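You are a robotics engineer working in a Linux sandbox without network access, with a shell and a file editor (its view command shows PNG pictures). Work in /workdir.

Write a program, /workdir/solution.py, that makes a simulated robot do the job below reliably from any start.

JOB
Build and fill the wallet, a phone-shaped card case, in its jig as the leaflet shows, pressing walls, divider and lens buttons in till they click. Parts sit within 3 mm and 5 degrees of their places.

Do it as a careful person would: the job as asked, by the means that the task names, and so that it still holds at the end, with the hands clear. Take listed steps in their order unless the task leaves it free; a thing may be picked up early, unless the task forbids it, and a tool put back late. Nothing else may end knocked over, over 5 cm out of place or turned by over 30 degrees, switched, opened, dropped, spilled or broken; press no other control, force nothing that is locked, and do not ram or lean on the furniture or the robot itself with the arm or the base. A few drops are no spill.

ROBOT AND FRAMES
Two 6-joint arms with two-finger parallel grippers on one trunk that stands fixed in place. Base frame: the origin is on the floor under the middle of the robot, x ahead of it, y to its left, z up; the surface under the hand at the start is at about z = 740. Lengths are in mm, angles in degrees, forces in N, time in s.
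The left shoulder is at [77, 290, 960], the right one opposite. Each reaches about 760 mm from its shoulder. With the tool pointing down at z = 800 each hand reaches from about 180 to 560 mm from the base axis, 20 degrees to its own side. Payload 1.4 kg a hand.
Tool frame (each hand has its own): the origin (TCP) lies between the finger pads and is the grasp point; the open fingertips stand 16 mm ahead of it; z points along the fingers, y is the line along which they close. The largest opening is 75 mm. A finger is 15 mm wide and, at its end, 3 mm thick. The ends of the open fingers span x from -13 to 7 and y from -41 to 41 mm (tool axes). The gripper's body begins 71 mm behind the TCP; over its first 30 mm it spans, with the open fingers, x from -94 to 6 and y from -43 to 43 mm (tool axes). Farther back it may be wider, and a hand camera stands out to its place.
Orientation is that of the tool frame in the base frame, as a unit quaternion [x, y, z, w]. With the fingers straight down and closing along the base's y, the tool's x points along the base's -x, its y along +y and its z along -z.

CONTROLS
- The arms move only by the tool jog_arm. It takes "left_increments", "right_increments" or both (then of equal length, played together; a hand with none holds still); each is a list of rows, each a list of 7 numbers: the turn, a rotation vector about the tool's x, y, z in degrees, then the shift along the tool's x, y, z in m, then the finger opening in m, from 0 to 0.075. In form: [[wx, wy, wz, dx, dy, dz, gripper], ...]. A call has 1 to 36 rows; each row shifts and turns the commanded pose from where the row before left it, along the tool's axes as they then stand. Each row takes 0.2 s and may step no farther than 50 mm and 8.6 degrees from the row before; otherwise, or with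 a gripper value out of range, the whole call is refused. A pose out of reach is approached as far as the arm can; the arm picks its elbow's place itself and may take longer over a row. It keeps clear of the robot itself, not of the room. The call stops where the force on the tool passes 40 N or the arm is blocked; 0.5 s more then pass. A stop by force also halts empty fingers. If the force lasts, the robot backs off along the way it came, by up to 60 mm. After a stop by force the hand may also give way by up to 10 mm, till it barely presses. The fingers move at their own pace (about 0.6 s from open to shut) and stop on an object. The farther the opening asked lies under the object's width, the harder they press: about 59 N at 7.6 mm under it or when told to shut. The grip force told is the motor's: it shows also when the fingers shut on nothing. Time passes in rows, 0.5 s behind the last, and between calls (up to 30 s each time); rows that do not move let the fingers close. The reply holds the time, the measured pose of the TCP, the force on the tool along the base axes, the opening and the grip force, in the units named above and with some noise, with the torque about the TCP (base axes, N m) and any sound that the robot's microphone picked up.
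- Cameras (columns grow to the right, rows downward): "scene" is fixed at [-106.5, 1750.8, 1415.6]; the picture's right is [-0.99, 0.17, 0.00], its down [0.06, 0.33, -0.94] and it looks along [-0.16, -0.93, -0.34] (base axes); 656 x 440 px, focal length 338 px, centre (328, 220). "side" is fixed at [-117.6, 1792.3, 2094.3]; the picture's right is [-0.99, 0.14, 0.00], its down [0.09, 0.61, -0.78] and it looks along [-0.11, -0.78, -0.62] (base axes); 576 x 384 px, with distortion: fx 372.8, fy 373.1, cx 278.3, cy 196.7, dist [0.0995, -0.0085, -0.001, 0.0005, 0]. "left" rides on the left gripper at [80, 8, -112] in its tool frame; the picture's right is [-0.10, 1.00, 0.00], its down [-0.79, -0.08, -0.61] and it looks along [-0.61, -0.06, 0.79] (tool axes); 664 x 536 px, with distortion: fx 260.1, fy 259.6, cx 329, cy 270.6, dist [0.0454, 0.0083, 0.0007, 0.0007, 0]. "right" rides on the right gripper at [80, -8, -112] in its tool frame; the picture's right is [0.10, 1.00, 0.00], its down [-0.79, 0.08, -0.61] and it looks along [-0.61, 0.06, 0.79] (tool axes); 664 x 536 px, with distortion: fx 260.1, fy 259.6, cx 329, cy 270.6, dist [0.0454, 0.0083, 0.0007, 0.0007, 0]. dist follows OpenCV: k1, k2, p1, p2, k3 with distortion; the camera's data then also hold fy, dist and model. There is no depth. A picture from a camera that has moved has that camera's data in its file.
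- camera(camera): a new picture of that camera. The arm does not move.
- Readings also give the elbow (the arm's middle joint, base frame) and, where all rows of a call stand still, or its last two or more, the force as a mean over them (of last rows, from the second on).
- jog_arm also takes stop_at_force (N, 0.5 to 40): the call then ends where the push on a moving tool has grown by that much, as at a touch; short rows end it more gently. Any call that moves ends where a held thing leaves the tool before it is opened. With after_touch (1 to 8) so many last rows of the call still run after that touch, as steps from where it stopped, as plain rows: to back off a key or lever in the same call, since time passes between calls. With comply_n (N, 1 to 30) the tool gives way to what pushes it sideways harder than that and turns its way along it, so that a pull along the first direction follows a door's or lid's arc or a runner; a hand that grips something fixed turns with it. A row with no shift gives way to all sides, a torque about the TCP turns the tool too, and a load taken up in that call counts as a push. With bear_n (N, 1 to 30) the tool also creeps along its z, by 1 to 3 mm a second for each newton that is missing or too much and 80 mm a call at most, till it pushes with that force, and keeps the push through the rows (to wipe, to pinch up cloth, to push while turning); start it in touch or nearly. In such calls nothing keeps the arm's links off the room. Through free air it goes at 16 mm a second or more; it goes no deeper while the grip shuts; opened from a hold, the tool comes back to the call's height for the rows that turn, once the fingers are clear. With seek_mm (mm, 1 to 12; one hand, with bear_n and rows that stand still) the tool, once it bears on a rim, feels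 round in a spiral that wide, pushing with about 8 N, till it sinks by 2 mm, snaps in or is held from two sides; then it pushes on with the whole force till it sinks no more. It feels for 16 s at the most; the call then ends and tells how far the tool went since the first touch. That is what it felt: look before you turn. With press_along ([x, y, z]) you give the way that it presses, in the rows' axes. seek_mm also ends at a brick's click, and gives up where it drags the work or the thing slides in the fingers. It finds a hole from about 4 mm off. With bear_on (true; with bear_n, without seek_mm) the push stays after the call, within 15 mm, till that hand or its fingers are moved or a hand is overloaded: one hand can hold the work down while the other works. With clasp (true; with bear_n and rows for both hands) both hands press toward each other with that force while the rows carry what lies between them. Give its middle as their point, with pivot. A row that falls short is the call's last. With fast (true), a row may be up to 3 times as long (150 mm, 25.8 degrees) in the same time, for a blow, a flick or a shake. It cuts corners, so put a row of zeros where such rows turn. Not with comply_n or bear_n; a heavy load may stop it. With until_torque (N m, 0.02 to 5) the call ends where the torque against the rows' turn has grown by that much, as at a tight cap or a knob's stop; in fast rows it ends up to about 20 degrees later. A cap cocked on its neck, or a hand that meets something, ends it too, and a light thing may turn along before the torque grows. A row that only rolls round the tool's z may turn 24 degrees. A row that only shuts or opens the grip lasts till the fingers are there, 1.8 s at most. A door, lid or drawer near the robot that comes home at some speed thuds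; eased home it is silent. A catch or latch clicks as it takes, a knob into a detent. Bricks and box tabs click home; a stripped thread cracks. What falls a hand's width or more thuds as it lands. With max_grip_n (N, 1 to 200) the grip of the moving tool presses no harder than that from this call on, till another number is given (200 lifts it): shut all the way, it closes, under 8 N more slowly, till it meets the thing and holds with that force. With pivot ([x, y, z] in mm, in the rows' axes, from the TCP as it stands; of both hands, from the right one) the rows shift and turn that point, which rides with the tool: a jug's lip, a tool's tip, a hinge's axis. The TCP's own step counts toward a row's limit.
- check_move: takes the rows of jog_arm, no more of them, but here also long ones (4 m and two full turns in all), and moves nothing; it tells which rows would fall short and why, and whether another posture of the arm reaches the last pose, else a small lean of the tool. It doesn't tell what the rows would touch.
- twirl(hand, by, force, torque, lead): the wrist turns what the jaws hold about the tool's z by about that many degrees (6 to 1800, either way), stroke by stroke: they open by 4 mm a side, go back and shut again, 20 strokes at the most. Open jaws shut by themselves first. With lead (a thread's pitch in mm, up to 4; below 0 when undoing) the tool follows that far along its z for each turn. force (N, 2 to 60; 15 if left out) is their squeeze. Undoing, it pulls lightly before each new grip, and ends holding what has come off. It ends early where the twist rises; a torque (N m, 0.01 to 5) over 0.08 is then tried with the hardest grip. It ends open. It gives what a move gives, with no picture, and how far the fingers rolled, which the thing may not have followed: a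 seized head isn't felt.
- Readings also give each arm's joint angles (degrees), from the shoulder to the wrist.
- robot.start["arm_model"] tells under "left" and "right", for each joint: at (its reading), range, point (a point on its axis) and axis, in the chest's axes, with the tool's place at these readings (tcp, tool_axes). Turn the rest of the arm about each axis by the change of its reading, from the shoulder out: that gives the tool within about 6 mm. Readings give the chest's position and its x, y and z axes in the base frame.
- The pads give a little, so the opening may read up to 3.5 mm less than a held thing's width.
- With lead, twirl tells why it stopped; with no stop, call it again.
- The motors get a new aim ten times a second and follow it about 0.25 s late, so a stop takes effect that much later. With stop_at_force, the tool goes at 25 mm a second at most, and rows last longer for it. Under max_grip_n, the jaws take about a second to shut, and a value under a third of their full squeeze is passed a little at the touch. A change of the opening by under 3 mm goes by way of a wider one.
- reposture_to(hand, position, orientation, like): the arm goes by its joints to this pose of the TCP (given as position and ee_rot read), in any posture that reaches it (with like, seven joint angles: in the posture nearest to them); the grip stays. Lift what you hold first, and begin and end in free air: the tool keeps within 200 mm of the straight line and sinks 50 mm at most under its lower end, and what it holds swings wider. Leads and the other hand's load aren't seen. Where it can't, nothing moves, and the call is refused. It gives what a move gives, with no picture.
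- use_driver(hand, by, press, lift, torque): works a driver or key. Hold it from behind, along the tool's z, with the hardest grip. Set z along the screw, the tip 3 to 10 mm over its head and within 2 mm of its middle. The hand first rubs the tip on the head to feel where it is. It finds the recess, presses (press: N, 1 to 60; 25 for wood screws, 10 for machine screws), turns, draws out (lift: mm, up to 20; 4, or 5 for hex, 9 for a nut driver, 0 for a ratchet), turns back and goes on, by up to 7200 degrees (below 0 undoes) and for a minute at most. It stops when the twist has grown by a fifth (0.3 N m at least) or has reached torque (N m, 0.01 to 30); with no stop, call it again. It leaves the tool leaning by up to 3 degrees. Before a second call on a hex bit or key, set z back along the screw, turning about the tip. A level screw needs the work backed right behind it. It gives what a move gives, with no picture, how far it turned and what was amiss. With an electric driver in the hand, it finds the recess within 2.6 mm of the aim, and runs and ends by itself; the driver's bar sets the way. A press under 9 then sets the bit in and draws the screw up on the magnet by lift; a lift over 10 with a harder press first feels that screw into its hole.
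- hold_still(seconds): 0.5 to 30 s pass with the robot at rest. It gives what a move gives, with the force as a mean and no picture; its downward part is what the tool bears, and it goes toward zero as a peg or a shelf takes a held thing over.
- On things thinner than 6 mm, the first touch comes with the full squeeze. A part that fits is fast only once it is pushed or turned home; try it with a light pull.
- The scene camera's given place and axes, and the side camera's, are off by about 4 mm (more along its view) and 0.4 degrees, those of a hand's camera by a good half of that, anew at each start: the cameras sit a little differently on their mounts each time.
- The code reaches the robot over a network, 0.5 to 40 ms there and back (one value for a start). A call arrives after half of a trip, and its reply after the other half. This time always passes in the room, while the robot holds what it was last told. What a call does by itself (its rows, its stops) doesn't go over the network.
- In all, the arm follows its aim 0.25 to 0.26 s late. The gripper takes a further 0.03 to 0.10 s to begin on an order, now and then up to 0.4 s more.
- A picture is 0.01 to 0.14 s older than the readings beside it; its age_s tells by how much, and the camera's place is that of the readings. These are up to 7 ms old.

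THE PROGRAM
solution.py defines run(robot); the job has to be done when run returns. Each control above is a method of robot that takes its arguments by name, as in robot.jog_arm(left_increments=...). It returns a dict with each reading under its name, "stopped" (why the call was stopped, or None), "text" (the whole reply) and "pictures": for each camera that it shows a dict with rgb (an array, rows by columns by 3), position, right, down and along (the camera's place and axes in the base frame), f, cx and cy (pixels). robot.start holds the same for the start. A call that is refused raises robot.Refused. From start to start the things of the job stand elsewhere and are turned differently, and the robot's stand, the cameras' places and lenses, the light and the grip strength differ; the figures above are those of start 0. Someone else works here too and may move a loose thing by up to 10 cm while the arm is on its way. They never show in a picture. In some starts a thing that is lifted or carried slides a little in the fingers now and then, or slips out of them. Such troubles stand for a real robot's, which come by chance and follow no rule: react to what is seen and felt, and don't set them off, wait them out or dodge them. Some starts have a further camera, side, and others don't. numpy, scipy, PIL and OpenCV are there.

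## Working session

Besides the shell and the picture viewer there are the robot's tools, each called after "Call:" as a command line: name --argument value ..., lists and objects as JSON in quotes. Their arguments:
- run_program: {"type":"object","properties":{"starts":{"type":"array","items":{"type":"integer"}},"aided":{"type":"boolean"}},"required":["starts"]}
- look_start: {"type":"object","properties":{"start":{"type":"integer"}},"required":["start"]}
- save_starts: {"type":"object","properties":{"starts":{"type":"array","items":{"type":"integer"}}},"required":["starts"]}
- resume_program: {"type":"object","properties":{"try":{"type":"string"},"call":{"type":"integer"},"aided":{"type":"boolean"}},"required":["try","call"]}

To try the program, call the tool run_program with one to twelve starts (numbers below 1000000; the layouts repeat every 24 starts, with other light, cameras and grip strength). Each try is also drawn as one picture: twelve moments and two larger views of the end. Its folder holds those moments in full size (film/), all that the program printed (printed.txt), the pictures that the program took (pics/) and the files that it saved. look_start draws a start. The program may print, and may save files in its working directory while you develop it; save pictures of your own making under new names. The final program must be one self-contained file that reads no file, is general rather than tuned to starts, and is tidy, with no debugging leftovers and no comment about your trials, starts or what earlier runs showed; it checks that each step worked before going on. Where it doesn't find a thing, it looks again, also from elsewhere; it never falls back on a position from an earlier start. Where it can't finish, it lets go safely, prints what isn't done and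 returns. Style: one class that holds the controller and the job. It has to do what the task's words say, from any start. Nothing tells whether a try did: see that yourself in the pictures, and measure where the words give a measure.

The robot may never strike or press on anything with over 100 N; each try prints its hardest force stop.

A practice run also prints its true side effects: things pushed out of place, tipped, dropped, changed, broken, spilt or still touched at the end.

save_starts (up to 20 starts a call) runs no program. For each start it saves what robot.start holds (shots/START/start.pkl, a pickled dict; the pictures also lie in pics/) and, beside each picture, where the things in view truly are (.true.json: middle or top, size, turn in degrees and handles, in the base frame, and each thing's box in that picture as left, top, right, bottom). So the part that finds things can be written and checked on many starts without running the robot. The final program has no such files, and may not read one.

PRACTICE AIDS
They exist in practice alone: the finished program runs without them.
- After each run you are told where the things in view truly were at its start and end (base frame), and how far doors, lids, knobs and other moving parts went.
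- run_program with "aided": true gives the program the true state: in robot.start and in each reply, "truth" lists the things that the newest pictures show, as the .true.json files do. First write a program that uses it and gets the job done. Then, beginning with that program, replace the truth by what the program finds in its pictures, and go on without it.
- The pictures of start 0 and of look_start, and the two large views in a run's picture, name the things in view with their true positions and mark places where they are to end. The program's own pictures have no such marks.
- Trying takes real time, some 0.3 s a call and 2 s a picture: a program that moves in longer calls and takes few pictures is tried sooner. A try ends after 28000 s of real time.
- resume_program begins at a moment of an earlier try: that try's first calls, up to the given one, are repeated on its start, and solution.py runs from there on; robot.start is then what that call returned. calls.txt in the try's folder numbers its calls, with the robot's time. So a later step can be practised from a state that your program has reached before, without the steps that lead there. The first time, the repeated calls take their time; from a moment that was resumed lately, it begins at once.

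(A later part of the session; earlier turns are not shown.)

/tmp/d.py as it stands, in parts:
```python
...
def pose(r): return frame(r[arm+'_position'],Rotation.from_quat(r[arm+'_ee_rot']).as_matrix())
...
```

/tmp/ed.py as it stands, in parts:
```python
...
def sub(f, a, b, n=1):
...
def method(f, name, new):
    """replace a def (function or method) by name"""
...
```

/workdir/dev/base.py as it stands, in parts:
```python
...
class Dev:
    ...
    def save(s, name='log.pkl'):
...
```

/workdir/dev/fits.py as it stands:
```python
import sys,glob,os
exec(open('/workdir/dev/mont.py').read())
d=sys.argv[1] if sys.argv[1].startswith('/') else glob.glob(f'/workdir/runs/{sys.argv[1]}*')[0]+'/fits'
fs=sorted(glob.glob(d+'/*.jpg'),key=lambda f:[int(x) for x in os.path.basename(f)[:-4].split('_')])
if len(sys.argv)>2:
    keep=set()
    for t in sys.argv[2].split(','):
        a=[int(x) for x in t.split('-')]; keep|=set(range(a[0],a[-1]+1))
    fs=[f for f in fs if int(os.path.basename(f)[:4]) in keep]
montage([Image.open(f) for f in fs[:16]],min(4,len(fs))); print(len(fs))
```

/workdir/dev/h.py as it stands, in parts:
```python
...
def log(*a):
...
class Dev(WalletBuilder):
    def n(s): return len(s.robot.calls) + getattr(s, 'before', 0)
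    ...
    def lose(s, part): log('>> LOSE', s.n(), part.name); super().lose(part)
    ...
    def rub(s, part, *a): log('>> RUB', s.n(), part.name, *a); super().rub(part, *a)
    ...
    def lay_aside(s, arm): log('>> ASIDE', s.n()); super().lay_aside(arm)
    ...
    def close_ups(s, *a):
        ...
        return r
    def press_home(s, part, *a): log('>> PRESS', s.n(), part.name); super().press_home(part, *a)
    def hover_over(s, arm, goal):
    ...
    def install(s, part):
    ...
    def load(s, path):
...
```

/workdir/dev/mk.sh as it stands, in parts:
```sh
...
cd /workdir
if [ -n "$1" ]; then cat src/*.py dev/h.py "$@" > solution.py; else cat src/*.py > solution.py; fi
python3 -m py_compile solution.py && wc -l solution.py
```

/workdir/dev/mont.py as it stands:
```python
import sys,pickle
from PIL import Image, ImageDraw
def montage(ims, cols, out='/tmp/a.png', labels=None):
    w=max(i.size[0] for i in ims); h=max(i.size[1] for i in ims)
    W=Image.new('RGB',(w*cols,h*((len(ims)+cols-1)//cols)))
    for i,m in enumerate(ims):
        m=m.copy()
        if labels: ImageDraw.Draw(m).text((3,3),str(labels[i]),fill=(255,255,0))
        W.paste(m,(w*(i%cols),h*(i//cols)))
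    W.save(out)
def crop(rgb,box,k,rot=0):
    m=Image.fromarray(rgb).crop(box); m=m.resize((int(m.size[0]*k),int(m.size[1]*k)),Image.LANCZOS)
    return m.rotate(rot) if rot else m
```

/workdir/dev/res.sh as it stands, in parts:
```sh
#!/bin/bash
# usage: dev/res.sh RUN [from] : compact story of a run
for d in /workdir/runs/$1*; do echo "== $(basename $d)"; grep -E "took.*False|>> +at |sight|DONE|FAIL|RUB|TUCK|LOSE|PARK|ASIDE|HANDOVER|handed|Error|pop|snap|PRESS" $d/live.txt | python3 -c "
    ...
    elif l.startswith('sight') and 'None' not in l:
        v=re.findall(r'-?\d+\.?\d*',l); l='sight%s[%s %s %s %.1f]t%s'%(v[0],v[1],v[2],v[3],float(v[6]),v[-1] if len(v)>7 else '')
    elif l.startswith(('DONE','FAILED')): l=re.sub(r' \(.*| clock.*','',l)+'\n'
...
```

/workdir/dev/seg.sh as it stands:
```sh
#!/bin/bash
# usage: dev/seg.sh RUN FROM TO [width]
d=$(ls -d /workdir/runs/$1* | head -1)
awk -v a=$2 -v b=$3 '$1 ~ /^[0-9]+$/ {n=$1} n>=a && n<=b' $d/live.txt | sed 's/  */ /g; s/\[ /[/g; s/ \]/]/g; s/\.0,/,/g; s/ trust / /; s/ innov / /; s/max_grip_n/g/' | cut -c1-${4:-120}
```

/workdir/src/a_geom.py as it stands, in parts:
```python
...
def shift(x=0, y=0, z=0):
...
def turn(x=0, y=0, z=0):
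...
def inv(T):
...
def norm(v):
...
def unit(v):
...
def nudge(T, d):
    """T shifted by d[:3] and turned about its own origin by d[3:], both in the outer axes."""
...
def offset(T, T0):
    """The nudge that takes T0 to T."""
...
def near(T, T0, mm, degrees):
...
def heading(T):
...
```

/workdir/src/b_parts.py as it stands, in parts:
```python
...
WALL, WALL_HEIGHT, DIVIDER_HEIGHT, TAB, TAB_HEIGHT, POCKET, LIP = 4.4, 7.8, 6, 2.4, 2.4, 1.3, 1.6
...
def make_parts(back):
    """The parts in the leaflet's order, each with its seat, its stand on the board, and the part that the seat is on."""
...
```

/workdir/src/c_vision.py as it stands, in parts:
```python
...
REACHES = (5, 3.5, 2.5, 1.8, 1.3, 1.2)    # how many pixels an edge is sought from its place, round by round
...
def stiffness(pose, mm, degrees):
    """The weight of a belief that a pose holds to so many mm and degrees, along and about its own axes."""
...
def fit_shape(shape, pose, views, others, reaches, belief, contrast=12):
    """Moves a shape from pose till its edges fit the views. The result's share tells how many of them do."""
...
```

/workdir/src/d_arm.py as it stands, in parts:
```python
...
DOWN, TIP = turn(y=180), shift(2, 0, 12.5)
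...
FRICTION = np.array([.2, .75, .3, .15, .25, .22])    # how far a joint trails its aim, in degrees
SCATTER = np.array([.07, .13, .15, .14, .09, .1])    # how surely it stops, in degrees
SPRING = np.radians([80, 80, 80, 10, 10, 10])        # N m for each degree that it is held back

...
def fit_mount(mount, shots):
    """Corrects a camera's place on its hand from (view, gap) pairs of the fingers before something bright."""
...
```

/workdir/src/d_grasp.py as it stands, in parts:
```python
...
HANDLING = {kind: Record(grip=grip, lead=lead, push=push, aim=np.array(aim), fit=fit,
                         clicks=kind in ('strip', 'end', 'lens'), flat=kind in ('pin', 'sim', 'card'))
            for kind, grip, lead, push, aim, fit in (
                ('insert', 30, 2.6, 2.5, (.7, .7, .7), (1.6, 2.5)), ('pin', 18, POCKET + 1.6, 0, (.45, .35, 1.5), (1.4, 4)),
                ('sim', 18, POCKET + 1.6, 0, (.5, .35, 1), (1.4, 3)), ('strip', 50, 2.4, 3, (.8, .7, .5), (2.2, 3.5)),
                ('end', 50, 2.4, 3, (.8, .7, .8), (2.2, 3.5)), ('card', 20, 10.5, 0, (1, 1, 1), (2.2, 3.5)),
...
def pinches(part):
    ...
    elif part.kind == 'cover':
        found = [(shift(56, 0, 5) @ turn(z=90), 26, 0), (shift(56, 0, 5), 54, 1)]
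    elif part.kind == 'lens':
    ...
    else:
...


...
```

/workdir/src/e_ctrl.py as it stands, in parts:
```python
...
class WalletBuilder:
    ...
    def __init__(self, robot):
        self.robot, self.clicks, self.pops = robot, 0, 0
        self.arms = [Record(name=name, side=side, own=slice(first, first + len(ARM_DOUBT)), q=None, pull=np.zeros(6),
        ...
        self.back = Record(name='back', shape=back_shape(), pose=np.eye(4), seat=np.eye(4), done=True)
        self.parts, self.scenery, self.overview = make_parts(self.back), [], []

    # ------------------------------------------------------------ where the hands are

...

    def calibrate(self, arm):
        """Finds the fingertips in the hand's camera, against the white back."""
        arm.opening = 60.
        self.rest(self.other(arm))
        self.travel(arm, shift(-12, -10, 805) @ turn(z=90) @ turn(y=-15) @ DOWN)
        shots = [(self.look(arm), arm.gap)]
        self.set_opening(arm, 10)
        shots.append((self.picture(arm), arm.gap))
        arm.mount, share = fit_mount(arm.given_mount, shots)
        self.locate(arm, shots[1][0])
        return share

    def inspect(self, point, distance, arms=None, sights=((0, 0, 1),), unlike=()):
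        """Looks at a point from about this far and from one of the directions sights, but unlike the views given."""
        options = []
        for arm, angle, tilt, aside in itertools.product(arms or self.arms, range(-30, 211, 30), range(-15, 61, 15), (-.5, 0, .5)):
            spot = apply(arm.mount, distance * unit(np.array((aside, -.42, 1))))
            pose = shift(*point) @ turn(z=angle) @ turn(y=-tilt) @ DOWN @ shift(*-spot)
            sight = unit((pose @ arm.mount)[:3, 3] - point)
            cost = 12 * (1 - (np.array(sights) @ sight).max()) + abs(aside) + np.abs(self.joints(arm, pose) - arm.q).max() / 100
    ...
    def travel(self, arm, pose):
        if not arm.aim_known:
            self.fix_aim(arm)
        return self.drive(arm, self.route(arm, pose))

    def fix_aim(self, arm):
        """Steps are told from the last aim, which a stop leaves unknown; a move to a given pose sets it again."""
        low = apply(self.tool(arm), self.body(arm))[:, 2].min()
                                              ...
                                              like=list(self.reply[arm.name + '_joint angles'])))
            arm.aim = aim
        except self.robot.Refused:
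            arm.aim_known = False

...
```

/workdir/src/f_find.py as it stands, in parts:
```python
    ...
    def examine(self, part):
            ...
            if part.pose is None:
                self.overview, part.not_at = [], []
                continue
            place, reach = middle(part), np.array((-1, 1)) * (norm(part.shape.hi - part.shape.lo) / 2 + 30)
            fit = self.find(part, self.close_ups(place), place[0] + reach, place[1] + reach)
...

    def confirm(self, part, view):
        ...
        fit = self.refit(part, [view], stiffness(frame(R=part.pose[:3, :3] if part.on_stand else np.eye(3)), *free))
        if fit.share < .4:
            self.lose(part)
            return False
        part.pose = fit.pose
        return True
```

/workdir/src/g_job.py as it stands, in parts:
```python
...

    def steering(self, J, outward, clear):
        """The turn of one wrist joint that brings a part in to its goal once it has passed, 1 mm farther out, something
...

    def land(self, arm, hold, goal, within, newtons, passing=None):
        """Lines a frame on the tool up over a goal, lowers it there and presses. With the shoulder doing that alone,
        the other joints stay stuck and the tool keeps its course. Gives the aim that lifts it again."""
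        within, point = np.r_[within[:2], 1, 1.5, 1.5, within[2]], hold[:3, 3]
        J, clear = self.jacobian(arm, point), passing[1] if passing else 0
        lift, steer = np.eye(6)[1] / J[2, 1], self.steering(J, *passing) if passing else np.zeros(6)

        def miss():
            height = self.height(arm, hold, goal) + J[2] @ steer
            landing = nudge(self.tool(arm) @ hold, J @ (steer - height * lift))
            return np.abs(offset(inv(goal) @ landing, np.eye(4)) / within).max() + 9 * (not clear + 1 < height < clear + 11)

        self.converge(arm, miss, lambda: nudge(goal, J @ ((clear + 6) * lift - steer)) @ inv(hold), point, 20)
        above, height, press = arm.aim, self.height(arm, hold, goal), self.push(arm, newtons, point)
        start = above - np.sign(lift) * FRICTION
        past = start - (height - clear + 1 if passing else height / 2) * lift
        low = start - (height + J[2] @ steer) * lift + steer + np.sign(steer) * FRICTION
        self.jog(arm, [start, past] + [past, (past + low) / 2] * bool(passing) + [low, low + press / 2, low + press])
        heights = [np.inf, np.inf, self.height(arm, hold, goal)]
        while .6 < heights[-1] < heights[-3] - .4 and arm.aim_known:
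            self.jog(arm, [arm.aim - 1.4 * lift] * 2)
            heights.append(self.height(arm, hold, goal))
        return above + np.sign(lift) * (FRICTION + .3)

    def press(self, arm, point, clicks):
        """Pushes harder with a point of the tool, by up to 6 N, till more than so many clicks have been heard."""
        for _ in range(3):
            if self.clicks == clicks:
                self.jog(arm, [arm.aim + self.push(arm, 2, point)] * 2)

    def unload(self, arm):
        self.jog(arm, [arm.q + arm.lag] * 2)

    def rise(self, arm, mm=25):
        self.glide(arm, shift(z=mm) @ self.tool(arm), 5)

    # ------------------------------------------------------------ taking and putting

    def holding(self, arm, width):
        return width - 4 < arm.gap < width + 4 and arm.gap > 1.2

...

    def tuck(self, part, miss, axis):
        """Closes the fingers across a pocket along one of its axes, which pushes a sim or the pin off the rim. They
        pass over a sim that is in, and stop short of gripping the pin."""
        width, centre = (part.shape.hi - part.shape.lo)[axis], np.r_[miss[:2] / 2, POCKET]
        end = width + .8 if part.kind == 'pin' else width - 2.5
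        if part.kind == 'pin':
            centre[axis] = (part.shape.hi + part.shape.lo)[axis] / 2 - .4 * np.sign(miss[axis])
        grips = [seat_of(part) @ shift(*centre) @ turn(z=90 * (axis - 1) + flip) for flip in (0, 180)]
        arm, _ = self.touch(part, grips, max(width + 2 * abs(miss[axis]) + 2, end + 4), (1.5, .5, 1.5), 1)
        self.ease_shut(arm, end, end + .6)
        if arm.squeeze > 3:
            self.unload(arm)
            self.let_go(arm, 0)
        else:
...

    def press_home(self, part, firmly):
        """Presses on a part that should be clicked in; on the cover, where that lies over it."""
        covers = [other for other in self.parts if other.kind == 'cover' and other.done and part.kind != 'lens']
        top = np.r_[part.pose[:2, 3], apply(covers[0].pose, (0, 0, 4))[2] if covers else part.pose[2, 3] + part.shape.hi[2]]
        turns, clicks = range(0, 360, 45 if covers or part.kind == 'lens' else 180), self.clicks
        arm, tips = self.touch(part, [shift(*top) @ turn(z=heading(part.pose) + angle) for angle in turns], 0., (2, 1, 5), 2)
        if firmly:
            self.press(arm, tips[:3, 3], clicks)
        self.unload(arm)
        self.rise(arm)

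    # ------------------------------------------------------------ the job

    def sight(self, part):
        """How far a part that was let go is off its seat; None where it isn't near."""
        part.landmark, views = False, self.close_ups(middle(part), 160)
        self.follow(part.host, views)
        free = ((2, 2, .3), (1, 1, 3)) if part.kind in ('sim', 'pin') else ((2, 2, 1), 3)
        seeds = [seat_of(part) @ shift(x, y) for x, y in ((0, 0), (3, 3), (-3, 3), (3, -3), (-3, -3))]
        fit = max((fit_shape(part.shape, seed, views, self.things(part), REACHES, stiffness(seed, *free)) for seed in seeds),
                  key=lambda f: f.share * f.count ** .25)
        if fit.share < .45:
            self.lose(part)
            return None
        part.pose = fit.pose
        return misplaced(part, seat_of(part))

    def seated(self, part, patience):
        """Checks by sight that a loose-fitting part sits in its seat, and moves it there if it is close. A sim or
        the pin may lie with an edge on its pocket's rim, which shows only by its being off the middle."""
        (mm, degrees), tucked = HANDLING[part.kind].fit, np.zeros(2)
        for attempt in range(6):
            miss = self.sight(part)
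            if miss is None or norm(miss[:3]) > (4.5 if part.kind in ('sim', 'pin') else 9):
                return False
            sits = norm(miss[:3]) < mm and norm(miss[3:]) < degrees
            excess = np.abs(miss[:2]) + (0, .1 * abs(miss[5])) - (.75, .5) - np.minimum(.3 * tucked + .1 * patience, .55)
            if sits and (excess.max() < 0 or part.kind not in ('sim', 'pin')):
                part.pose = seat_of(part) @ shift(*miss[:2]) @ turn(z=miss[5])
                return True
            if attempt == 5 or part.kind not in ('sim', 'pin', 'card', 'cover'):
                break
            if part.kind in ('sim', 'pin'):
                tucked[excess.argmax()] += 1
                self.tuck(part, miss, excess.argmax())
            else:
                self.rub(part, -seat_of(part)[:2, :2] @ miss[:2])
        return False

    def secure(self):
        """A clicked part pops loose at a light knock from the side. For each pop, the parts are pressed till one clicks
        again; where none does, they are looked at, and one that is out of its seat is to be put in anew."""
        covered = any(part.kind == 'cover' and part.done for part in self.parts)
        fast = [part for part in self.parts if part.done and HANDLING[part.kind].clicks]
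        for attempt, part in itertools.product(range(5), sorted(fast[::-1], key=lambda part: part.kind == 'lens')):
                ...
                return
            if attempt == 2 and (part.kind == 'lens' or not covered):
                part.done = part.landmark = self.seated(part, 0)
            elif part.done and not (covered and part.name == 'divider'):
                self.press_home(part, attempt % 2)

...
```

```bash
cd /workdir && dev/seg.sh 030_start5 322 352 150 | grep -E "refit|find|TAKE|took|LOSE"; dev/seg.sh 030_start1 583 596 150 | grep -vE "refit"; python3 dev/fits.py 030_start5 326 328 336 338 347 349
```

```text
>> TAKE 325 near long wall left cost 9.8 open 17 13 grip [16. 0. 2.2] tilt 8 
 refit near long wall 1 share 0.34 n 44 moved [0.42 0.39 -0.01 -0.1 -0.57 -0.18]
>> LOSE 328 near long wall
>> took 328 False gap 17.3 
>> find 332 near long wall 2 0.67/0.65 lean 11 [-284. -156. 752.] ([218, 239, 750.0], -5, 7)
>> find 336 near long wall 2 0.85/0.61 lean 7 [-284. -157. 750.] ([218, 239, 750.0], -5, 7)
>> TAKE 336 near long wall left cost 10.6 open 17 13 grip [16. 0. 2.2] tilt 8 
 refit near long wall 1 share 0.39 n 47 moved [0.36 1.01 0.03 0.1 -0.08 -0.27]
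>> LOSE 338 near long wall
>> took 338 False gap 17.3 
>> find 342 near long wall 2 0.73/0.71 lean 12 [-284. -156. 751.] ([218, 239, 750.0], -5, 7)
>> find 346 near long wall 2 0.67/0.61 lean 7 [-284. -157. 751.] ([218, 239, 750.0], -5, 7)
>> TAKE 346 near long wall left cost 8.4 open 17 13 grip [16. 0. 2.2] tilt 8 
 refit near long wall 1 share 0.45 n 36 moved [-0.13 0.38 0.01 0.07 -0.02 -0.26]
583 look l 0.70 [-0.09 0.25 1.65 0.12 -0.12 0.03]
>> find 583 white end wall 2 0.74/0.54 lean 21 [-246. 114. 754.] ([540, 149, 755.0], 133, 16)
>> PARK 583 white end wall
>> TAKE 583 white end wall left cost 33.0 open 17 13 grip [8. 0. 2.2] tilt 15 
584 jog l 10 tip [-250.2 106.39 779.04] F [0.9 -0.5 1.3] gap 17.3 0.1 
585 look l 0.77 [-0.17 -1.89 -2.16 -0.36 0.08 -0.]
586 jog l 3 tip [-250.4 105.43 764.65] F [0.6 -0.6 0.1] gap 17.3 0.2 
587 look l 0.64 [-0.11 -0.23 0.31 0.02 0.03 0.01]
588 jog l 9 tip [-251.6 107.42 762.73] F [1.4 -1.2 -0.8] gap 17.3 0.0 
589 jog l 9 tip [-252.15 104.1 760.6] F [-0.2 1.2 0.1] gap 17.3 0.0 
590 jog l 9 tip [-249.8 106.41 763.29] F [-5.6 3.8 0.] gap 17.3 0.2 
591 look l 0.65 [-0.81 0.65 0.48 0.12 0.05 0.02]
 converge True 4 0.47
592 jog l 1 {'g': 6} tip [-250.49 110.03 767.24] F [0.9 -0.7 0.] gap 0.0 24.6 
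593 jog l 1 tip [-249.52 110.23 766.48] F [1.3 -0.2 0.9] gap 17.0 0.0 
594 jog l 7 tip [-250.2 110.87 787.69] F [-2.5 1.3 -0.7] gap 17.0 0.0 
>> took 594 False gap 17.0 
595 jog l 9 tip [-208.82 87.76 797.02] F [-0.1 0.2 0.7] gap 10.0 0.0 
596 look l 0.73 [0.5 0.22 -0.15 0.13 0.07 -0.02]Traceback (most recent call last):
  File "/workdir/dev/fits.py", line 10, in <module>
    montage([Image.open(f) for f in fs[:16]],min(4,len(fs))); print(len(fs))
    ~~~~~~~^^^^^^^^^^^^^^^^^^^^^^^^^^^^^^^^^^^^^^^^^^^^^^^^^
  File "<string>", line 4, in montage
ValueError: max() iterable argument is empty
```

View /tmp/a.png

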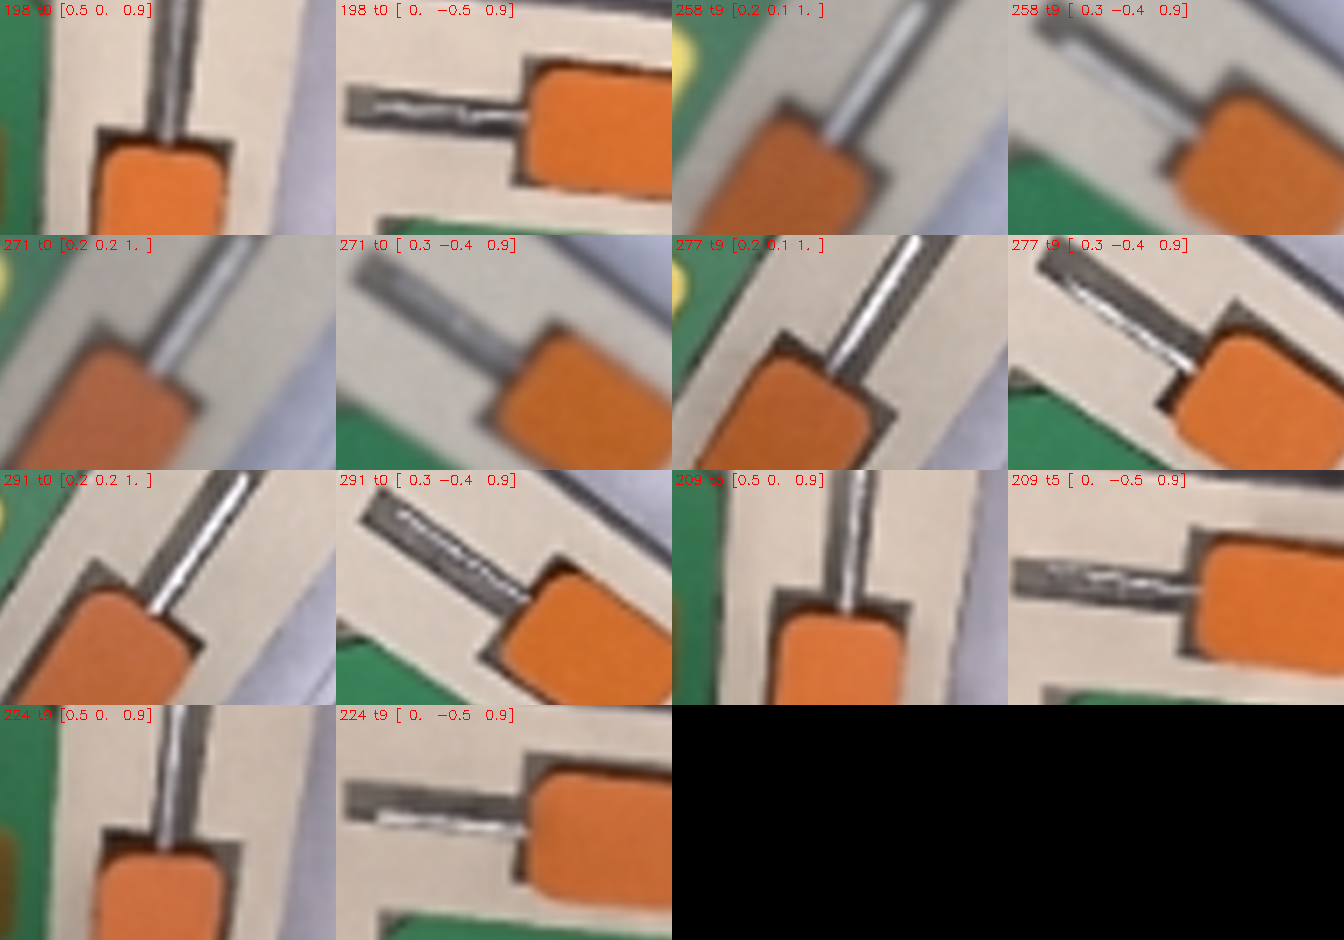

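```bash
cd /workdir && cat dev/fits.py; python3 dev/fits.py 030_start5 328,336,338 ; cp /tmp/a.png /tmp/a1.png; python3 dev/fits.py 030_start1 583,598; python3 -c "
from PIL import Image
a,b=Image.open('/tmp/a1.png'),Image.open('/tmp/a.png')
c=Image.new('RGB',(max(a.width,b.width),a.height+b.height)); c.paste(a,(0,0)); c.paste(b,(0,a.height)); c.save('/tmp/a.png')"
```

```text
import sys,glob,os
exec(open('/workdir/dev/mont.py').read())
d=sys.argv[1] if sys.argv[1].startswith('/') else glob.glob(f'/workdir/runs/{sys.argv[1]}*')[0]+'/fits'
fs=sorted(glob.glob(d+'/*.jpg'),key=lambda f:[int(x) for x in os.path.basename(f)[:-4].split('_')])
if len(sys.argv)>2:
    keep=set()
    for t in sys.argv[2].split(','):
        a=[int(x) for x in t.split('-')]; keep|=set(range(a[0],a[-1]+1))
    fs=[f for f in fs if int(os.path.basename(f)[:4]) in keep]
montage([Image.open(f) for f in fs[:16]],min(4,len(fs))); print(len(fs))
3
2
```

View /tmp/a.png

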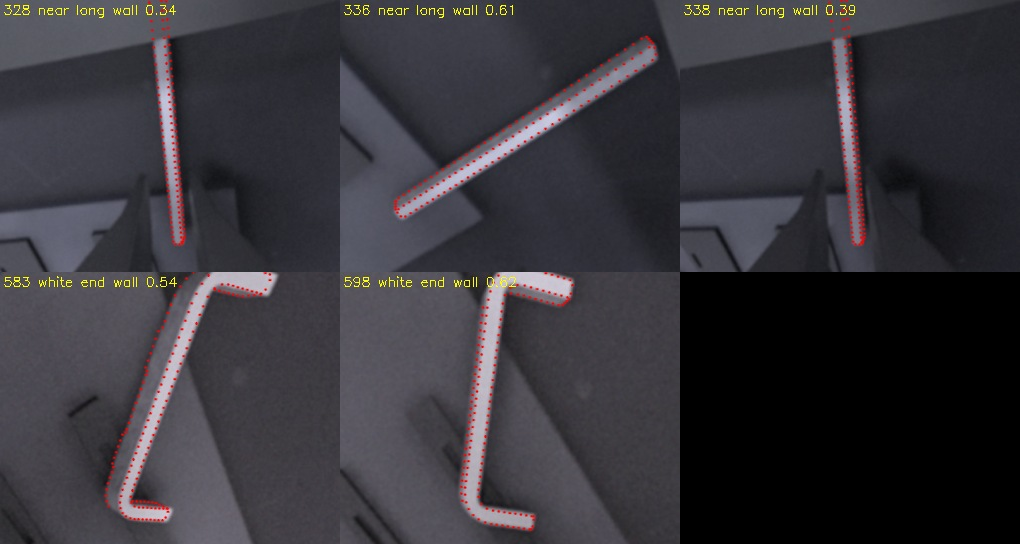

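```bash
cd /workdir && cat > dev/moved.py <<'E'
import pickle,glob,sys,numpy as np
for d in sorted(sum([glob.glob(f'/workdir/runs/{r}*/calls.pkl') for r in sys.argv[1:]],[])):
    S,C=pickle.load(open(d,'rb')); last={}; near={}; out=[]
    for i,(name,kw,r,dt) in enumerate(C,1):
        for k,(c,_) in last.items():
            if any(np.linalg.norm(np.array(r[a+'_position'])-c)<75 for a in ('left','right') if a+'_position' in r): near[k]=True
        T=r.get('truth') or []
        for t in T:
            same=[k for k in last if k[0]==t['name']]; c=np.array(t['centre'],float)
            k=min(same,key=lambda k:np.linalg.norm(last[k][0]-c),default=None)
            twin='long' in t['name'] or 'lens' in t['name']
            if k is None or (twin and len(same)<2 and np.linalg.norm(last[k][0]-c)>5): k=(t['name'],len(same))
            elif np.linalg.norm(last[k][0]-c)>6 and not near.get(k): out.append('%d-%d %s %s->%s'%(last[k][1],i,t['name'][:12],last[k][0].astype(int),c.astype(int)))
            last[k]=(c,i); near[k]=any(np.linalg.norm(np.array(r[a+'_position'])-c)<75 for a in ('left','right') if a+'_position' in r) or 'left_position' not in r and near.get(k,False)
    print(d.split('/')[-2],out[:5])
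E
python3 dev/moved.py 019 020 024 025 029 030 | cut -c1-330
```

```text
019_start0 ['38-38 grooved corn [635 355 427]->[635 299 427]', '38-39 grooved corn [635 299 427]->[635 355 427]', '39-39 grooved corn [635 355 427]->[635 411 427]']
019_start1 []
019_start11 ['37-37 grooved corn [585 355 427]->[585 299 427]', '37-38 grooved corn [585 299 427]->[585 355 427]', '38-38 grooved corn [585 355 427]->[585 411 427]', '38-41 grooved corn [585 411 427]->[585 299 427]', '41-41 grooved corn [585 299 427]->[585 355 427]']
019_start12 []
019_start15 []
019_start2 ['23-34 wallet leafl [813 -84 873]->[816 -77 873]']
019_start23 []
019_start4 []
019_start6 []
019_start7 []
019_start8 ['40-40 grooved corn [635 355 427]->[635 411 427]', '40-41 grooved corn [635 411 427]->[635 299 427]', '41-41 grooved corn [635 299 427]->[635 355 427]', '41-48 grooved corn [635 355 427]->[635 299 427]']
019_start9 ['38-39 grooved corn [635 249 427]->[635 305 427]', '39-42 grooved corn [635 305 427]->[635 249 427]']
020_start3 []
020_start7 []
024_start3 []
024_start7 ['325-326 white end wa [533 245 753]->[547 218 753]', '380-380 long wall st [487  46 756]->[508 -42 776]', '381-381 long wall st [487  46 756]->[508 -42 776]', '385-385 long wall st [487  46 756]->[511 -44 765]', '387-387 long wall st [487  46 756]->[510 -44 761]']
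025_start3 ['267-267 long wall st [410 -46 756]->[341 -42 767]', '268-268 long wall st [410 -46 756]->[341 -41 767]', '271-271 long wall st [410 -46 756]->[341 -41 767]', '273-273 long wall st [410 -46 756]->[342 -46 761]', '274-274 long wall st [410 -46 756]->[342 -46 762]']
025_start7 []
029_start5 []
029_start7 ['334-334 long wall st [487  46 756]->[508 -43 777]', '335-335 long wall st [487  46 756]->[508 -43 776]', '338-338 long wall st [487  46 756]->[508 -43 776]', '340-340 long wall st [487  46 756]->[512 -44 768]', '341-341 long wall st [487  46 756]->[511 -45 763]']
030_start1 ['419-420 long wall st [460 -96 756]->[391 -95 776]', '420-420 long wall st [391 -95 776]->[460 -96 756]', '420-421 long wall st [460 -96 756]->[391 -95 776]', '421-421 long wall st [391 -95 776]->[460 -96 756]', '481-482 long wall st [459 -96 756]->[391 -96 756]']
030_start5 ['359-360 long wall st [409 -45 756]->[340 -43 769]', '360-361 long wall st [409 -45 756]->[340 -42 768]', '361-362 long wall st [409 -45 756]->[340 -42 768]', '362-362 long wall st [340 -42 768]->[409 -45 756]', '362-363 long wall st [409 -45 756]->[340 -42 768]']
```

```bash
cd /workdir && cat runs/0*/live.txt | grep -o "heard.*" | sort | uniq -c | sort -rn | head -20; dev/seg.sh 030_start5 727 745 130 | grep -vE "refit|look"
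```

```text
     49 heard: snap
     20 heard: pop
      3 heard: snap, pop
      3 heard: pop']
      2 heard: pop, snap
      1 heard: thud stopped in row 13 (right hand): the held thing left the tool; the commanded pose is now the measured one
      1 heard: snap'], (np.float64(5.3), []), (np.float64(6.6), []), (np.float64(9.2), []), (np.float64(11.1), []), (np.float64(14.6), [])]
      1 heard: snap'], (np.float64(4.3), []), (np.float64(6.4), []), (np.float64(7.3), []), (np.float64(10.3), []), (np.float64(12.3), [])]
      1 heard: snap'], (np.float64(3.7), []), (np.float64(7.2), []), (np.float64(7.1), []), (np.float64(7.7), []), (np.float64(11.8), [])]
728 jog r 9 tip [52.35 12.33 787.13] F [-1.9 -1.3 0.] gap 15.5 30.1 
729 jog r 9 tip [52.04 14.84 786.46] F [0.1 0.5 -0.6] gap 15.5 29.5 
730 jog r 9 tip [53.21 12.57 785.77] F [-1.5 -0.8 -0.1] gap 15.5 29.9 
731 jog r 9 tip [52.56 14.09 786.04] F [1.1 0.9 -0.4] gap 15.5 29.6 
 converge True 20 1.09
733 jog r 5 tip [54.82 10.66 776.12] F [0.3 -0.8 1.9] gap 15.5 29.9 
>> land 712 733 Fz 1.9 clicks 7 2 [0.78 -0.99 -3.97]
>> at [0.23 -0.92 -3.47 -0.36 -0.13 -0.]
>> follow 734 cover [0.18 -0.01 -0.01]
735 jog r 2 tip [54.53 10.38 775.33] F [1.3 0.2 4.2] gap 15.5 29.7 heard: snap, pop
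736 jog r 2 tip [53.61 10.16 776.05] F [-0.2 -0.7 -0.2] gap 15.5 29.6 
737 jog r 1 tip [53.9 10.45 776.06] F [-2. -1.2 0.7] gap 25.6 0.2 
738 jog r 7 tip [54.24 9.74 800.42] F [0.1 -0.4 -1.9] gap 25.6 0.1 
>> DONE 738 far lens ([387, -102, 771.0], -73, 0) clock 1524.6
>> PRESS 738 white end wall
739 jog r 9 tip [76.1 -0.19 780.01] F [-0.2 1.2 1.] gap 0.0 1.4 
741 jog r 9 tip [74.91 3.15 774.88] F [0.6 -0.4 0.1] gap 0.0 1.5 
 converge True 2 0.16
743 jog r 5 tip [76.47 -0.02 767.51] F [-2.4 -1.5 3.8] gap 0.0 1.1 heard: snap
>> land 740 743 Fz 3.8 clicks 9 3 [0.36 -0.04 -0.13]
744 jog r 2 tip [75.53 -0.6 768.18] F [0. -0.9 0.7] gap 0.0 1.2 
745 jog r 7 tip [75.03 0.02 792.98] F [1.3 0.9 -0.4] gap 0.0 1.7 
KEEP k13 745
```

```bash
cd /workdir && grep -h "calib" runs/02[4-9]*/live.txt runs/030*/live.txt | sed 's/  */ /g' | cut -c1-90 | tail -12; for r in 030_start1 030_start5; do grep -E "converge" runs/$r/live.txt | awk '{n++; s+=$3; if($2=="False")f++} END {print n,s,f}'; done; python3 - <<'E'
import re
for r in ('030_start1','030_start5'):
    L=open(f'/workdir/runs/{r}/live.txt').read()
    print(r,[ (int(b)-int(a)) for a,b in re.findall(r'>> hover (\d+) (\d+)',L)], [ (int(b)-int(a)) for a,b in re.findall(r'>> land (\d+) (\d+)',L)])
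E
```

```text
>> calib 13 0.8235294117647058 [-1.3 -0.1 2.18 0.03 -0.01 -0.02]
>> calib 18 0.8235294117647058 [ 4.55 0.23 -2.3 -0.03 -0.09 0.08]
>> calib 13 0.9852941176470589 [ 3.14 2.4 -2.33 0.02 -0.11 -0.01]
>> calib 18 0.7794117647058824 [ 2.13 -0.35 1.58 0.03 -0.03 -0.11]
>> calib 13 0.8823529411764706 [-1.27 -0.13 2.13 0.02 -0.01 -0.01]
>> calib 18 0.75 [ 4.59 0.25 -2.3 -0.01 -0.1 0.05]
>> calib 13 0.9852941176470589 [ 3.08 2.38 -2.27 0.01 -0.1 -0. ]
>> calib 18 0.8382352941176471 [ 2.15 -0.33 1.55 0.05 -0.04 -0.14]
>> calib 13 0.6911764705882353 [ 1.59 1.6 2.72 -0.13 -0.03 0.26]
>> calib 18 0.9117647058823529 [-0.54 0.98 0.54 -0.04 -0.04 0.12]
>> calib 13 0.8529411764705882 [-1.32 -0.09 2.15 0.03 0.01 -0. ]
>> calib 18 0.7941176470588235 [ 4.53 0.12 -2.35 -0.05 -0.07 0.04]
53 535 7
48 284 1
030_start1 [28, 44, 24, 17, 42] [3, 5, 2, 4, 6, 17, 6, 3, 9, 5, 12, 6, 5, 5, 3, 9, 5, 9, 3, 10]
030_start5 [8, 10, 6, 7, 13] [4, 3, 11, 7, 7, 9, 6, 5, 14, 4, 6, 6, 7, 8, 3, 3, 3, 6, 13, 3, 4, 10, 5, 21, 3, 4, 3]
```

```bash
cd /workdir && cat > /tmp/p.py <<'E'
exec(open('dev/ed.py').read())
C,J,F,G='src/e_ctrl.py','src/g_job.py','src/f_find.py','src/d_grasp.py'
sub(C,"        if not arm.aim_known:\n            self.fix_aim(arm)\n        return self.drive","        if not arm.aim_known or np.abs(arm.lag).max() > .4:\n            self.fix_aim(arm)\n        return self.drive")
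sub(C,'"""Steps are told from the last aim, which a stop leaves unknown; a move to a given pose sets it again."""','"""Steps are told from the last aim, which drifts, and which a stop leaves unknown. A move to a given pose sets it again."""')
sub(C,"            arm.aim = aim\n","            arm.aim, arm.lag, arm.pull = aim, np.zeros(6), np.zeros(6)\n")
method(C,'calibrate','''
    def calibrate(self, arm):
        """Finds the fingertips in the hand's camera, against the white back."""
        self.rest(self.other(arm))
        best = 0.
        for x, y, angle in ((-12, -10, 90), (-40, -10, 90), (15, -10, 90), (-20, 0, 90 - 40 * arm.side)):
            arm.opening = 60.
            self.travel(arm, shift(x, y, 805) @ turn(z=angle) @ turn(y=-15) @ DOWN)
            shots = [(self.look(arm), arm.gap)]
            self.set_opening(arm, 10)
            shots.append((self.picture(arm), arm.gap))
            mount, share = fit_mount(arm.given_mount, shots)
            if share > best:
                arm.mount, best = mount, share
            self.locate(arm, shots[1][0])
            if best > .6:
                break
        return best
''')
sub(G,"(shift(56, 0, 5) @ turn(z=90), 26, 0), (shift(56, 0, 5), 54, 1)","(shift(56, 0, 5.5) @ turn(z=90), 26, 0), (shift(56, 0, 5.5), 54, 1)")
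sub(F,"        if fit.share < .4:\n            self.lose(part)\n            return False\n        part.pose = fit.pose\n        return True","        if fit.share < .28:\n            self.lose(part)\n            return False\n        part.pose = fit.pose\n        return True")
sub(F,"                self.overview, part.not_at = [], []\n                continue","                self.overview, part.not_at = [], []\n                self.find_board(self.arms[attempt % 2])\n                continue")
method(J,'steering','')
method(J,'land','''
    def land(self, arm, hold, goal, within, newtons, passing=None):
        """Lines a frame on the tool up over a goal, lowers it there and presses. With the shoulder doing that alone,
        the other joints stay stuck and the tool keeps its course. Something that stands beside the goal is passed
        farther out; a wrist joint then steers in. Gives the aim that lifts the tool again."""
        within, point = np.r_[within[:2], 1, 1.5, 1.5, within[2]], hold[:3, 3]
        J, (outward, clear) = self.jacobian(arm, point), passing or (np.zeros(2), 0)
        lift = np.eye(6)[1] / J[2, 1]
        effect = outward @ (J - np.outer(J @ lift, J[2]))[:2]
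        joint = 4 if abs(effect[4]) > abs(effect[3]) / 2.2 else 3
        steer = np.eye(6)[joint] / effect[joint] if passing else np.zeros(6)
        swerve = steer * min(0, clear * outward @ (J @ lift)[:2] - 2)

        def landing(move):
            return nudge(self.tool(arm) @ hold, J @ (move - (self.height(arm, hold, goal) + J[2] @ move) * lift))

        def miss():
            low_or_high = not clear + 1 < self.height(arm, hold, goal) < clear + 11
            return np.abs(offset(inv(goal) @ landing(swerve), np.eye(4)) / within).max() + 9 * low_or_high

        self.converge(arm, miss, lambda: nudge(goal, J @ ((clear + 6) * lift - swerve)) @ inv(hold), point, 20)
        start, raised = arm.aim - np.sign(lift) * FRICTION, arm.aim + np.sign(lift) * (FRICTION + .3)
        if passing:
            start, drawn = start - (self.height(arm, hold, goal) - clear + 2) * lift, 0
            self.jog(arm, [(arm.aim + start) / 2, start, start])
            self.look(arm)
            if self.height(arm, hold, goal) > clear - .4:
                return raised
            for _ in range(4):
                astray = outward @ (landing(np.zeros(6)) - goal)[:2, 3]
                if abs(astray) > .35:
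                    way = np.sign(-astray * steer)
                    start, drawn = start - .8 * astray * steer + (way - drawn) * FRICTION, way
                    self.jog(arm, [start, start])
        low, press = start - self.height(arm, hold, goal) * lift, self.push(arm, newtons, point)
        self.jog(arm, [start, (start + low) / 2, low, low + press / 2, low + press])
        heights = [np.inf, np.inf, self.height(arm, hold, goal)]
        while .6 < heights[-1] < heights[-3] - .4 and arm.aim_known:
            self.jog(arm, [arm.aim - 1.4 * lift] * 2)
            heights.append(self.height(arm, hold, goal))
        return raised
''')
method(J,'tuck','''
    def tuck(self, part, miss, axis):
        """Closes the fingers across a pocket along one of its axes, which pushes a sim or the pin off the rim. They
        pass over a sim that is in; the pin stands higher, and is only met by the finger on its side."""
        width, centre = (part.shape.hi - part.shape.lo)[axis], np.r_[miss[:2] / 2, POCKET]
        end = width + 2 if part.kind == 'pin' else width - 2.5
        if part.kind == 'pin':
            centre[axis] = (part.shape.hi + part.shape.lo)[axis] / 2 - 1.5 * np.sign(miss[axis])
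        grips = [seat_of(part) @ shift(*centre) @ turn(z=90 * (axis - 1) + flip) for flip in (0, 180)]
        arm, _ = self.touch(part, grips, max(width + 2 * abs(miss[axis]) + 2, end + 5), (1.5, .4, 1.5), 1)
        self.ease_shut(arm, end, end + .4)
        self.rise(arm)
''')
method(J,'sight','''
    def sight(self, part):
        """How far a part that was let go is off its seat; None where it isn't near. A small part's tilt shows only
        from low down."""
        part.landmark, place = False, middle(part)
        if part.kind in ('sim', 'pin'):
            views = [self.inspect(place, 160, sights=[unit(side * np.array(way) + (0, 0, .55)) for side in (-1, 1)])
                     for way in ((0, 0, 0), (1, 0, 0), (0, 1, 0))]
            views, free = [view for view in views if view and view.trust > .4], ((2, 2, .6), (6, 6, 3))
            self.last_views = views
        else:
            views, free = self.close_ups(place, 160), ((2, 2, 1), 3)
        self.follow(part.host, views)
        seeds = [seat_of(part) @ shift(x, y) for x, y in ((0, 0), (3, 3), (-3, 3), (3, -3), (-3, -3))]
        fit = max((fit_shape(part.shape, seed, views, self.things(part), REACHES, stiffness(seed, *free)) for seed in seeds),
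                  key=lambda f: f.share * f.count ** .25)
        if fit.share < .45:
            self.lose(part)
            return None
        part.pose = fit.pose
        return misplaced(part, seat_of(part))
''')
method(J,'seated','''
    def seated(self, part, patience):
        """Checks by sight that a loose-fitting part sits in its seat, and moves it there if it is close. A sim or
        the pin may lie with an edge on its pocket's rim; it is then off the middle, and tilted."""
        (mm, degrees), small, tucked = HANDLING[part.kind].fit, part.kind in ('sim', 'pin'), np.zeros(2)
        for attempt in range(6):
            miss = self.sight(part)
            if miss is None or norm(miss[:3]) > (4.5 if small else 9):
                return False
            sits = norm(miss[:3]) < mm and norm(miss[3:]) < degrees + (tucked.sum() + patience) / 2
            excess = np.abs(miss[:2]) + (0, .1 * abs(miss[5])) - (.75, .5) - np.minimum(.3 * tucked + .1 * patience, .55)
            excess += np.maximum(np.abs(miss[[4, 3]]) - 2.5, 0) / 3
            if sits and (excess.max() < 0 or not small):
                part.pose = seat_of(part) @ shift(*miss[:2]) @ turn(z=miss[5])
                return True
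            if attempt == 5 or not (small or part.kind in ('card', 'cover')):
                break
            if small:
                tucked[excess.argmax()] += 1
                self.tuck(part, miss, excess.argmax())
            else:
                self.rub(part, -seat_of(part)[:2, :2] @ miss[:2])
        return False
''')
method(J,'secure','''
    def secure(self, thorough=False):
        """A clicked part pops loose at a light knock from the side. For each pop, the parts are pressed till one clicks
        again; where none does, they are looked at, and one that is out of its seat is to be put in anew. Two pops may
        be heard as one, so a thorough round presses all parts."""
        covered = any(part.kind == 'cover' and part.done for part in self.parts)
        fast = [part for part in self.parts if part.done and HANDLING[part.kind].clicks]
        for attempt, part in itertools.product(range(5), sorted(fast[::-1], key=lambda part: part.kind == 'lens')):
            self.clicks = min(self.clicks, self.pops + sum(other.done for other in fast))
            if self.clicks - self.pops == sum(other.done for other in fast) and not (thorough and attempt == 0):
                return
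            if attempt == 2 and (part.kind == 'lens' or not covered):
                part.done = part.landmark = self.seated(part, 0)
            elif part.done and not (covered and part.name == 'divider'):
                self.press_home(part, attempt % 2)
''')
method(J,'work','''
    def review(self):
        """Before the cover goes on and at the end: makes sure of all that is in so far and can still be seen."""
        if self.pops > self.reviewed_pops:
            self.secure(thorough=True)
        self.reviewed_pops = self.pops
        for part in self.parts:
            if part.done and (part.kind == 'cover' or part.kind in ('sim', 'pin') and not self.cover.done):
                part.done = part.landmark = self.seated(part, 4)

    def build(self):
        """Puts the parts in, in the leaflet's order."""
        for _ in range(2 * len(self.parts)):
            if all(part.done for part in self.parts) or next(p for p in self.parts if not p.done) is self.cover:
                self.review()
            waiting = [part for part in self.parts if not part.done]
            if not waiting or not self.install(waiting[0]):
                return
            self.secure()

    def withdraw(self):
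        for arm in sorted(self.arms, key=lambda arm: arm.held is None):
            if arm.held:
                self.lay_aside(arm)
            self.rest(arm)

    def work(self):
        """Does the job, and tells what is left of it."""
        try:
            if self.prepare():
                self.build()
        except self.robot.Refused as refusal:
            print('A move was refused:', refusal)
            for arm in self.arms:
                arm.aim, arm.aim_known = arm.q, False
        self.withdraw()
        missing = [part.name for part in self.parts if not part.done]
        missing += ['a part that popped loose'] * (self.clicks - self.pops < sum(HANDLING[p.kind].clicks and p.done for p in self.parts))
        print('Not done: ' + ', '.join(missing) if missing else 'The wallet is built and filled.')
''')
sub(J,"""        covered = any(part.kind == 'cover' and part.done for part in self.parts)
        fast""","        fast")
sub(J,"(part.kind == 'lens' or not covered)","(part.kind == 'lens' or not self.cover.done)")
sub(J,"not (covered and part.name == 'divider')","not (self.cover.done and part.name == 'divider')")
method(J,'press_home','''
    def press_home(self, part, firmly):
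        """Presses on a part that should be clicked in; on the cover, where that lies over it."""
        covered, clicks = self.cover.done and part.kind != 'lens', self.clicks
        top = np.r_[part.pose[:2, 3], self.cover.pose[2, 3] + 4 if covered else part.pose[2, 3] + part.shape.hi[2]]
        turns = range(0, 360, 45 if covered or part.kind == 'lens' else 180)
        arm, tips = self.touch(part, [shift(*top) @ turn(z=heading(part.pose) + angle) for angle in turns], 0., (2, 1, 5), 2)
        if firmly:
            self.press(arm, tips[:3, 3], clicks)
        self.unload(arm)
        self.rise(arm)
''')
sub(C,"self.robot, self.clicks, self.pops = robot, 0, 0","self.robot, self.clicks, self.pops, self.reviewed_pops = robot, 0, 0, 0")
sub(C,"        self.parts, self.scenery, self.overview = make_parts(self.back), [], []\n","        self.parts, self.scenery, self.overview = make_parts(self.back), [], []\n        self.cover = next(part for part in self.parts if part.kind == 'cover')\n")
sub('src/d_arm.py',"SCATTER = np.array([.07, .13, .15, .14, .09, .1])    # how surely it stops, in degrees\n","")
sub('dev/h.py',"    def press_home(s","    def review(s): log('>> REVIEW', s.n()); s.robot.limit = len(s.robot.calls) + CAP; super().review(); s.last_views = None\n    def press_home(s")
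sub('dev/res.sh',"|PRESS","|PRESS|REVIEW")
sub('dev/res.sh',"l='sight%s[%s %s %s %.1f]t%s'%(v[0],v[1],v[2],v[3],float(v[6]),","l='sight%s[%.1f %.1f %.1f|%.0f %.0f %.0f]t%s'%(v[0],*map(float,v[1:7]),")
E
python3 /tmp/p.py && grep -c SCATTER src/*.py | grep -v ":0"; dev/mk.sh dev/full.py /tmp/cfg.py
```

```text
2105 solution.py
```

Call:
run_program --starts '[0,11]' --aided true

```text
start 0: the program ran to its end; ended at 931 s after 439 calls; force stops 0; side effects: none; picture: runs/031_start0/film.png
truly, at the start (base frame, mm): sim pocket insert middle [609.0, 55.0, 759.0], turned 0.0 degrees; red sim card middle [437.0, 110.0, 756.0], turned -90.0 degrees; green sim card middle [437.0, 55.0, 756.0], turned -90.0 degrees; orange eject pin middle [437.0, -2.0, 757.0], turned -90.0 degrees; yellow travel card middle [433.0, -195.0, 756.0], turned -90.0 degrees; purple travel card middle [513.0, -195.0, 756.0], turned -90.0 degrees; blue wallet cover middle [605.0, -148.0, 761.0], turned -90.0 degrees; long wall strip middle [405.0, 284.0, 754.0], turned -141.0 degrees; long wall strip middle [543.0, -10.0, 757.0], turned 52.0 degrees; white end wall middle [486.0, 387.0, 750.0], turned 121.0 degrees; grey end wall middle [597.0, 148.0, 754.0], turned -73.0 degrees; divider strip middle [411.0, 195.0, 754.0], turned -36.0 degrees; black lens button middle [325.0, -185.0, 745.0], turned 103.0 degrees; black lens button middle [352.0, -83.0, 745.0], turned 85.0 degrees; slotted wallet back middle [525.0, 55.0, 751.0], turned -90.0 degrees; wallet parts board middle [525.0, 55.0, 748.0], turned -90.0 degrees
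truly, at the end (base frame, mm): sim pocket insert middle [525.0, 0.0, 754.0], turned -91.0 degrees; red sim card middle [541.0, 1.0, 756.0], turned -91.0 degrees; green sim card middle [523.0, 2.0, 756.0], turned -91.0 degrees; orange eject pin middle [437.0, -3.0, 757.0], turned -90.0 degrees; yellow travel card middle [433.0, -195.0, 756.0], turned -90.0 degrees; purple travel card middle [513.0, -195.0, 756.0], turned -90.0 degrees; blue wallet cover middle [605.0, -148.0, 761.0], turned -90.0 degrees; long wall strip middle [405.0, 284.0, 754.0], turned -141.0 degrees; long wall strip middle [341.0, 15.0, 745.0], turned 30.0 degrees; white end wall middle [486.0, 387.0, 749.0], turned 119.0 degrees; grey end wall middle [598.0, 148.0, 754.0], turned -74.0 degrees; black lens button middle [325.0, -185.0, 745.0], turned 103.0 degrees; black lens button middle [352.0, -83.0, 745.0], turned 85.0 degrees; wallet parts board middle [525.0, 55.0, 748.0], turned -90.0 degrees; slotted wallet back middle [525.0, 54.0, 751.0], turned -90.0 degrees; wallet leaflet middle [817.0, 83.0, 873.0], turned -103.0 degrees
.reply[arm.name + '_joint angles'])))
                                      ^^^^^^^^^^^^^^^^^^^^^^^^^^^^^^^^^^^^^^^^^^^^^^^^^^
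  File "solution.py", line 1987, in call
    if len(s.calls) > s.limit: raise RuntimeError('CAP')
                               ^^^^^^^^^^^^^^^^^^^^^^^^^
RuntimeError: CAP

calls 439 real 706 s in calls 614 s

start 11: the program ran to its end; ended at 780 s after 348 calls; force stops 0; side effects: wl sim0 is still touched; picture: runs/031_start11/film.png
truly, at the start (base frame, mm): sim pocket insert middle [559.0, 55.0, 759.0], turned 0.0 degrees; red sim card middle [387.0, 110.0, 756.0], turned -90.0 degrees; green sim card middle [387.0, 55.0, 756.0], turned -90.0 degrees; orange eject pin middle [387.0, -3.0, 757.0], turned -90.0 degrees; yellow travel card middle [383.0, -195.0, 756.0], turned -90.0 degrees; purple travel card middle [463.0, -195.0, 756.0], turned -90.0 degrees; blue wallet cover middle [555.0, -148.0, 761.0], turned -90.0 degrees; long wall strip middle [580.0, 299.0, 751.0], turned 98.0 degrees; long wall strip middle [422.0, -37.0, 751.0], turned 92.0 degrees; white end wall middle [342.0, 356.0, 748.0], turned -146.0 degrees; grey end wall middle [447.0, 377.0, 750.0], turned -154.0 degrees; divider strip middle [298.0, 145.0, 744.0], turned -140.0 degrees; black lens button middle [560.0, 136.0, 754.0], turned -169.0 degrees; black lens button middle [607.0, 2.0, 748.0], turned -162.0 degrees; slotted wallet back middle [475.0, 55.0, 751.0], turned -90.0 degrees; wallet parts board middle [475.0, 55.0, 748.0], turned -90.0 degrees
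truly, at the end (base frame, mm): sim pocket insert middle [476.0, 1.0, 754.0], turned -90.0 degrees; red sim card middle [505.0, -5.0, 768.0], turned -91.0 degrees; green sim card middle [387.0, 55.0, 756.0], turned -90.0 degrees; orange eject pin middle [387.0, -3.0, 757.0], turned -90.0 degrees; yellow travel card middle [383.0, -195.0, 756.0], turned -90.0 degrees; purple travel card middle [463.0, -195.0, 756.0], turned -90.0 degrees; blue wallet cover middle [555.0, -148.0, 761.0], turned -90.0 degrees; long wall strip middle [580.0, 299.0, 751.0], turned 98.0 degrees; long wall strip middle [422.0, -37.0, 751.0], turned 92.0 degrees; white end wall middle [342.0, 356.0, 748.0], turned -146.0 degrees; grey end wall middle [447.0, 377.0, 749.0], turned -154.0 degrees; divider strip middle [298.0, 145.0, 744.0], turned -140.0 degrees; black lens button middle [560.0, 136.0, 754.0], turned -169.0 degrees; black lens button middle [607.0, 2.0, 748.0], turned -162.0 degrees; wallet parts board middle [475.0, 55.0, 748.0], turned -90.0 degrees; slotted wallet back middle [475.0, 55.0, 751.0], turned -90.0 degrees
options))
              ~~~~~~~~~~~~~~~~~~^^^^^^^^^^^^^^^^^^^^^^^^^^^^^^^^^^^^^^^^^^^^^^^^^^^^^^^^^^^^^^^^^^^^^^^^^^^^^^^^^^^^
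  File "solution.py", line 1987, in call
    if len(s.calls) > s.limit: raise RuntimeError('CAP')
                               ^^^^^^^^^^^^^^^^^^^^^^^^^
RuntimeError: CAP

calls 348 real 531 s in calls 469 s
```

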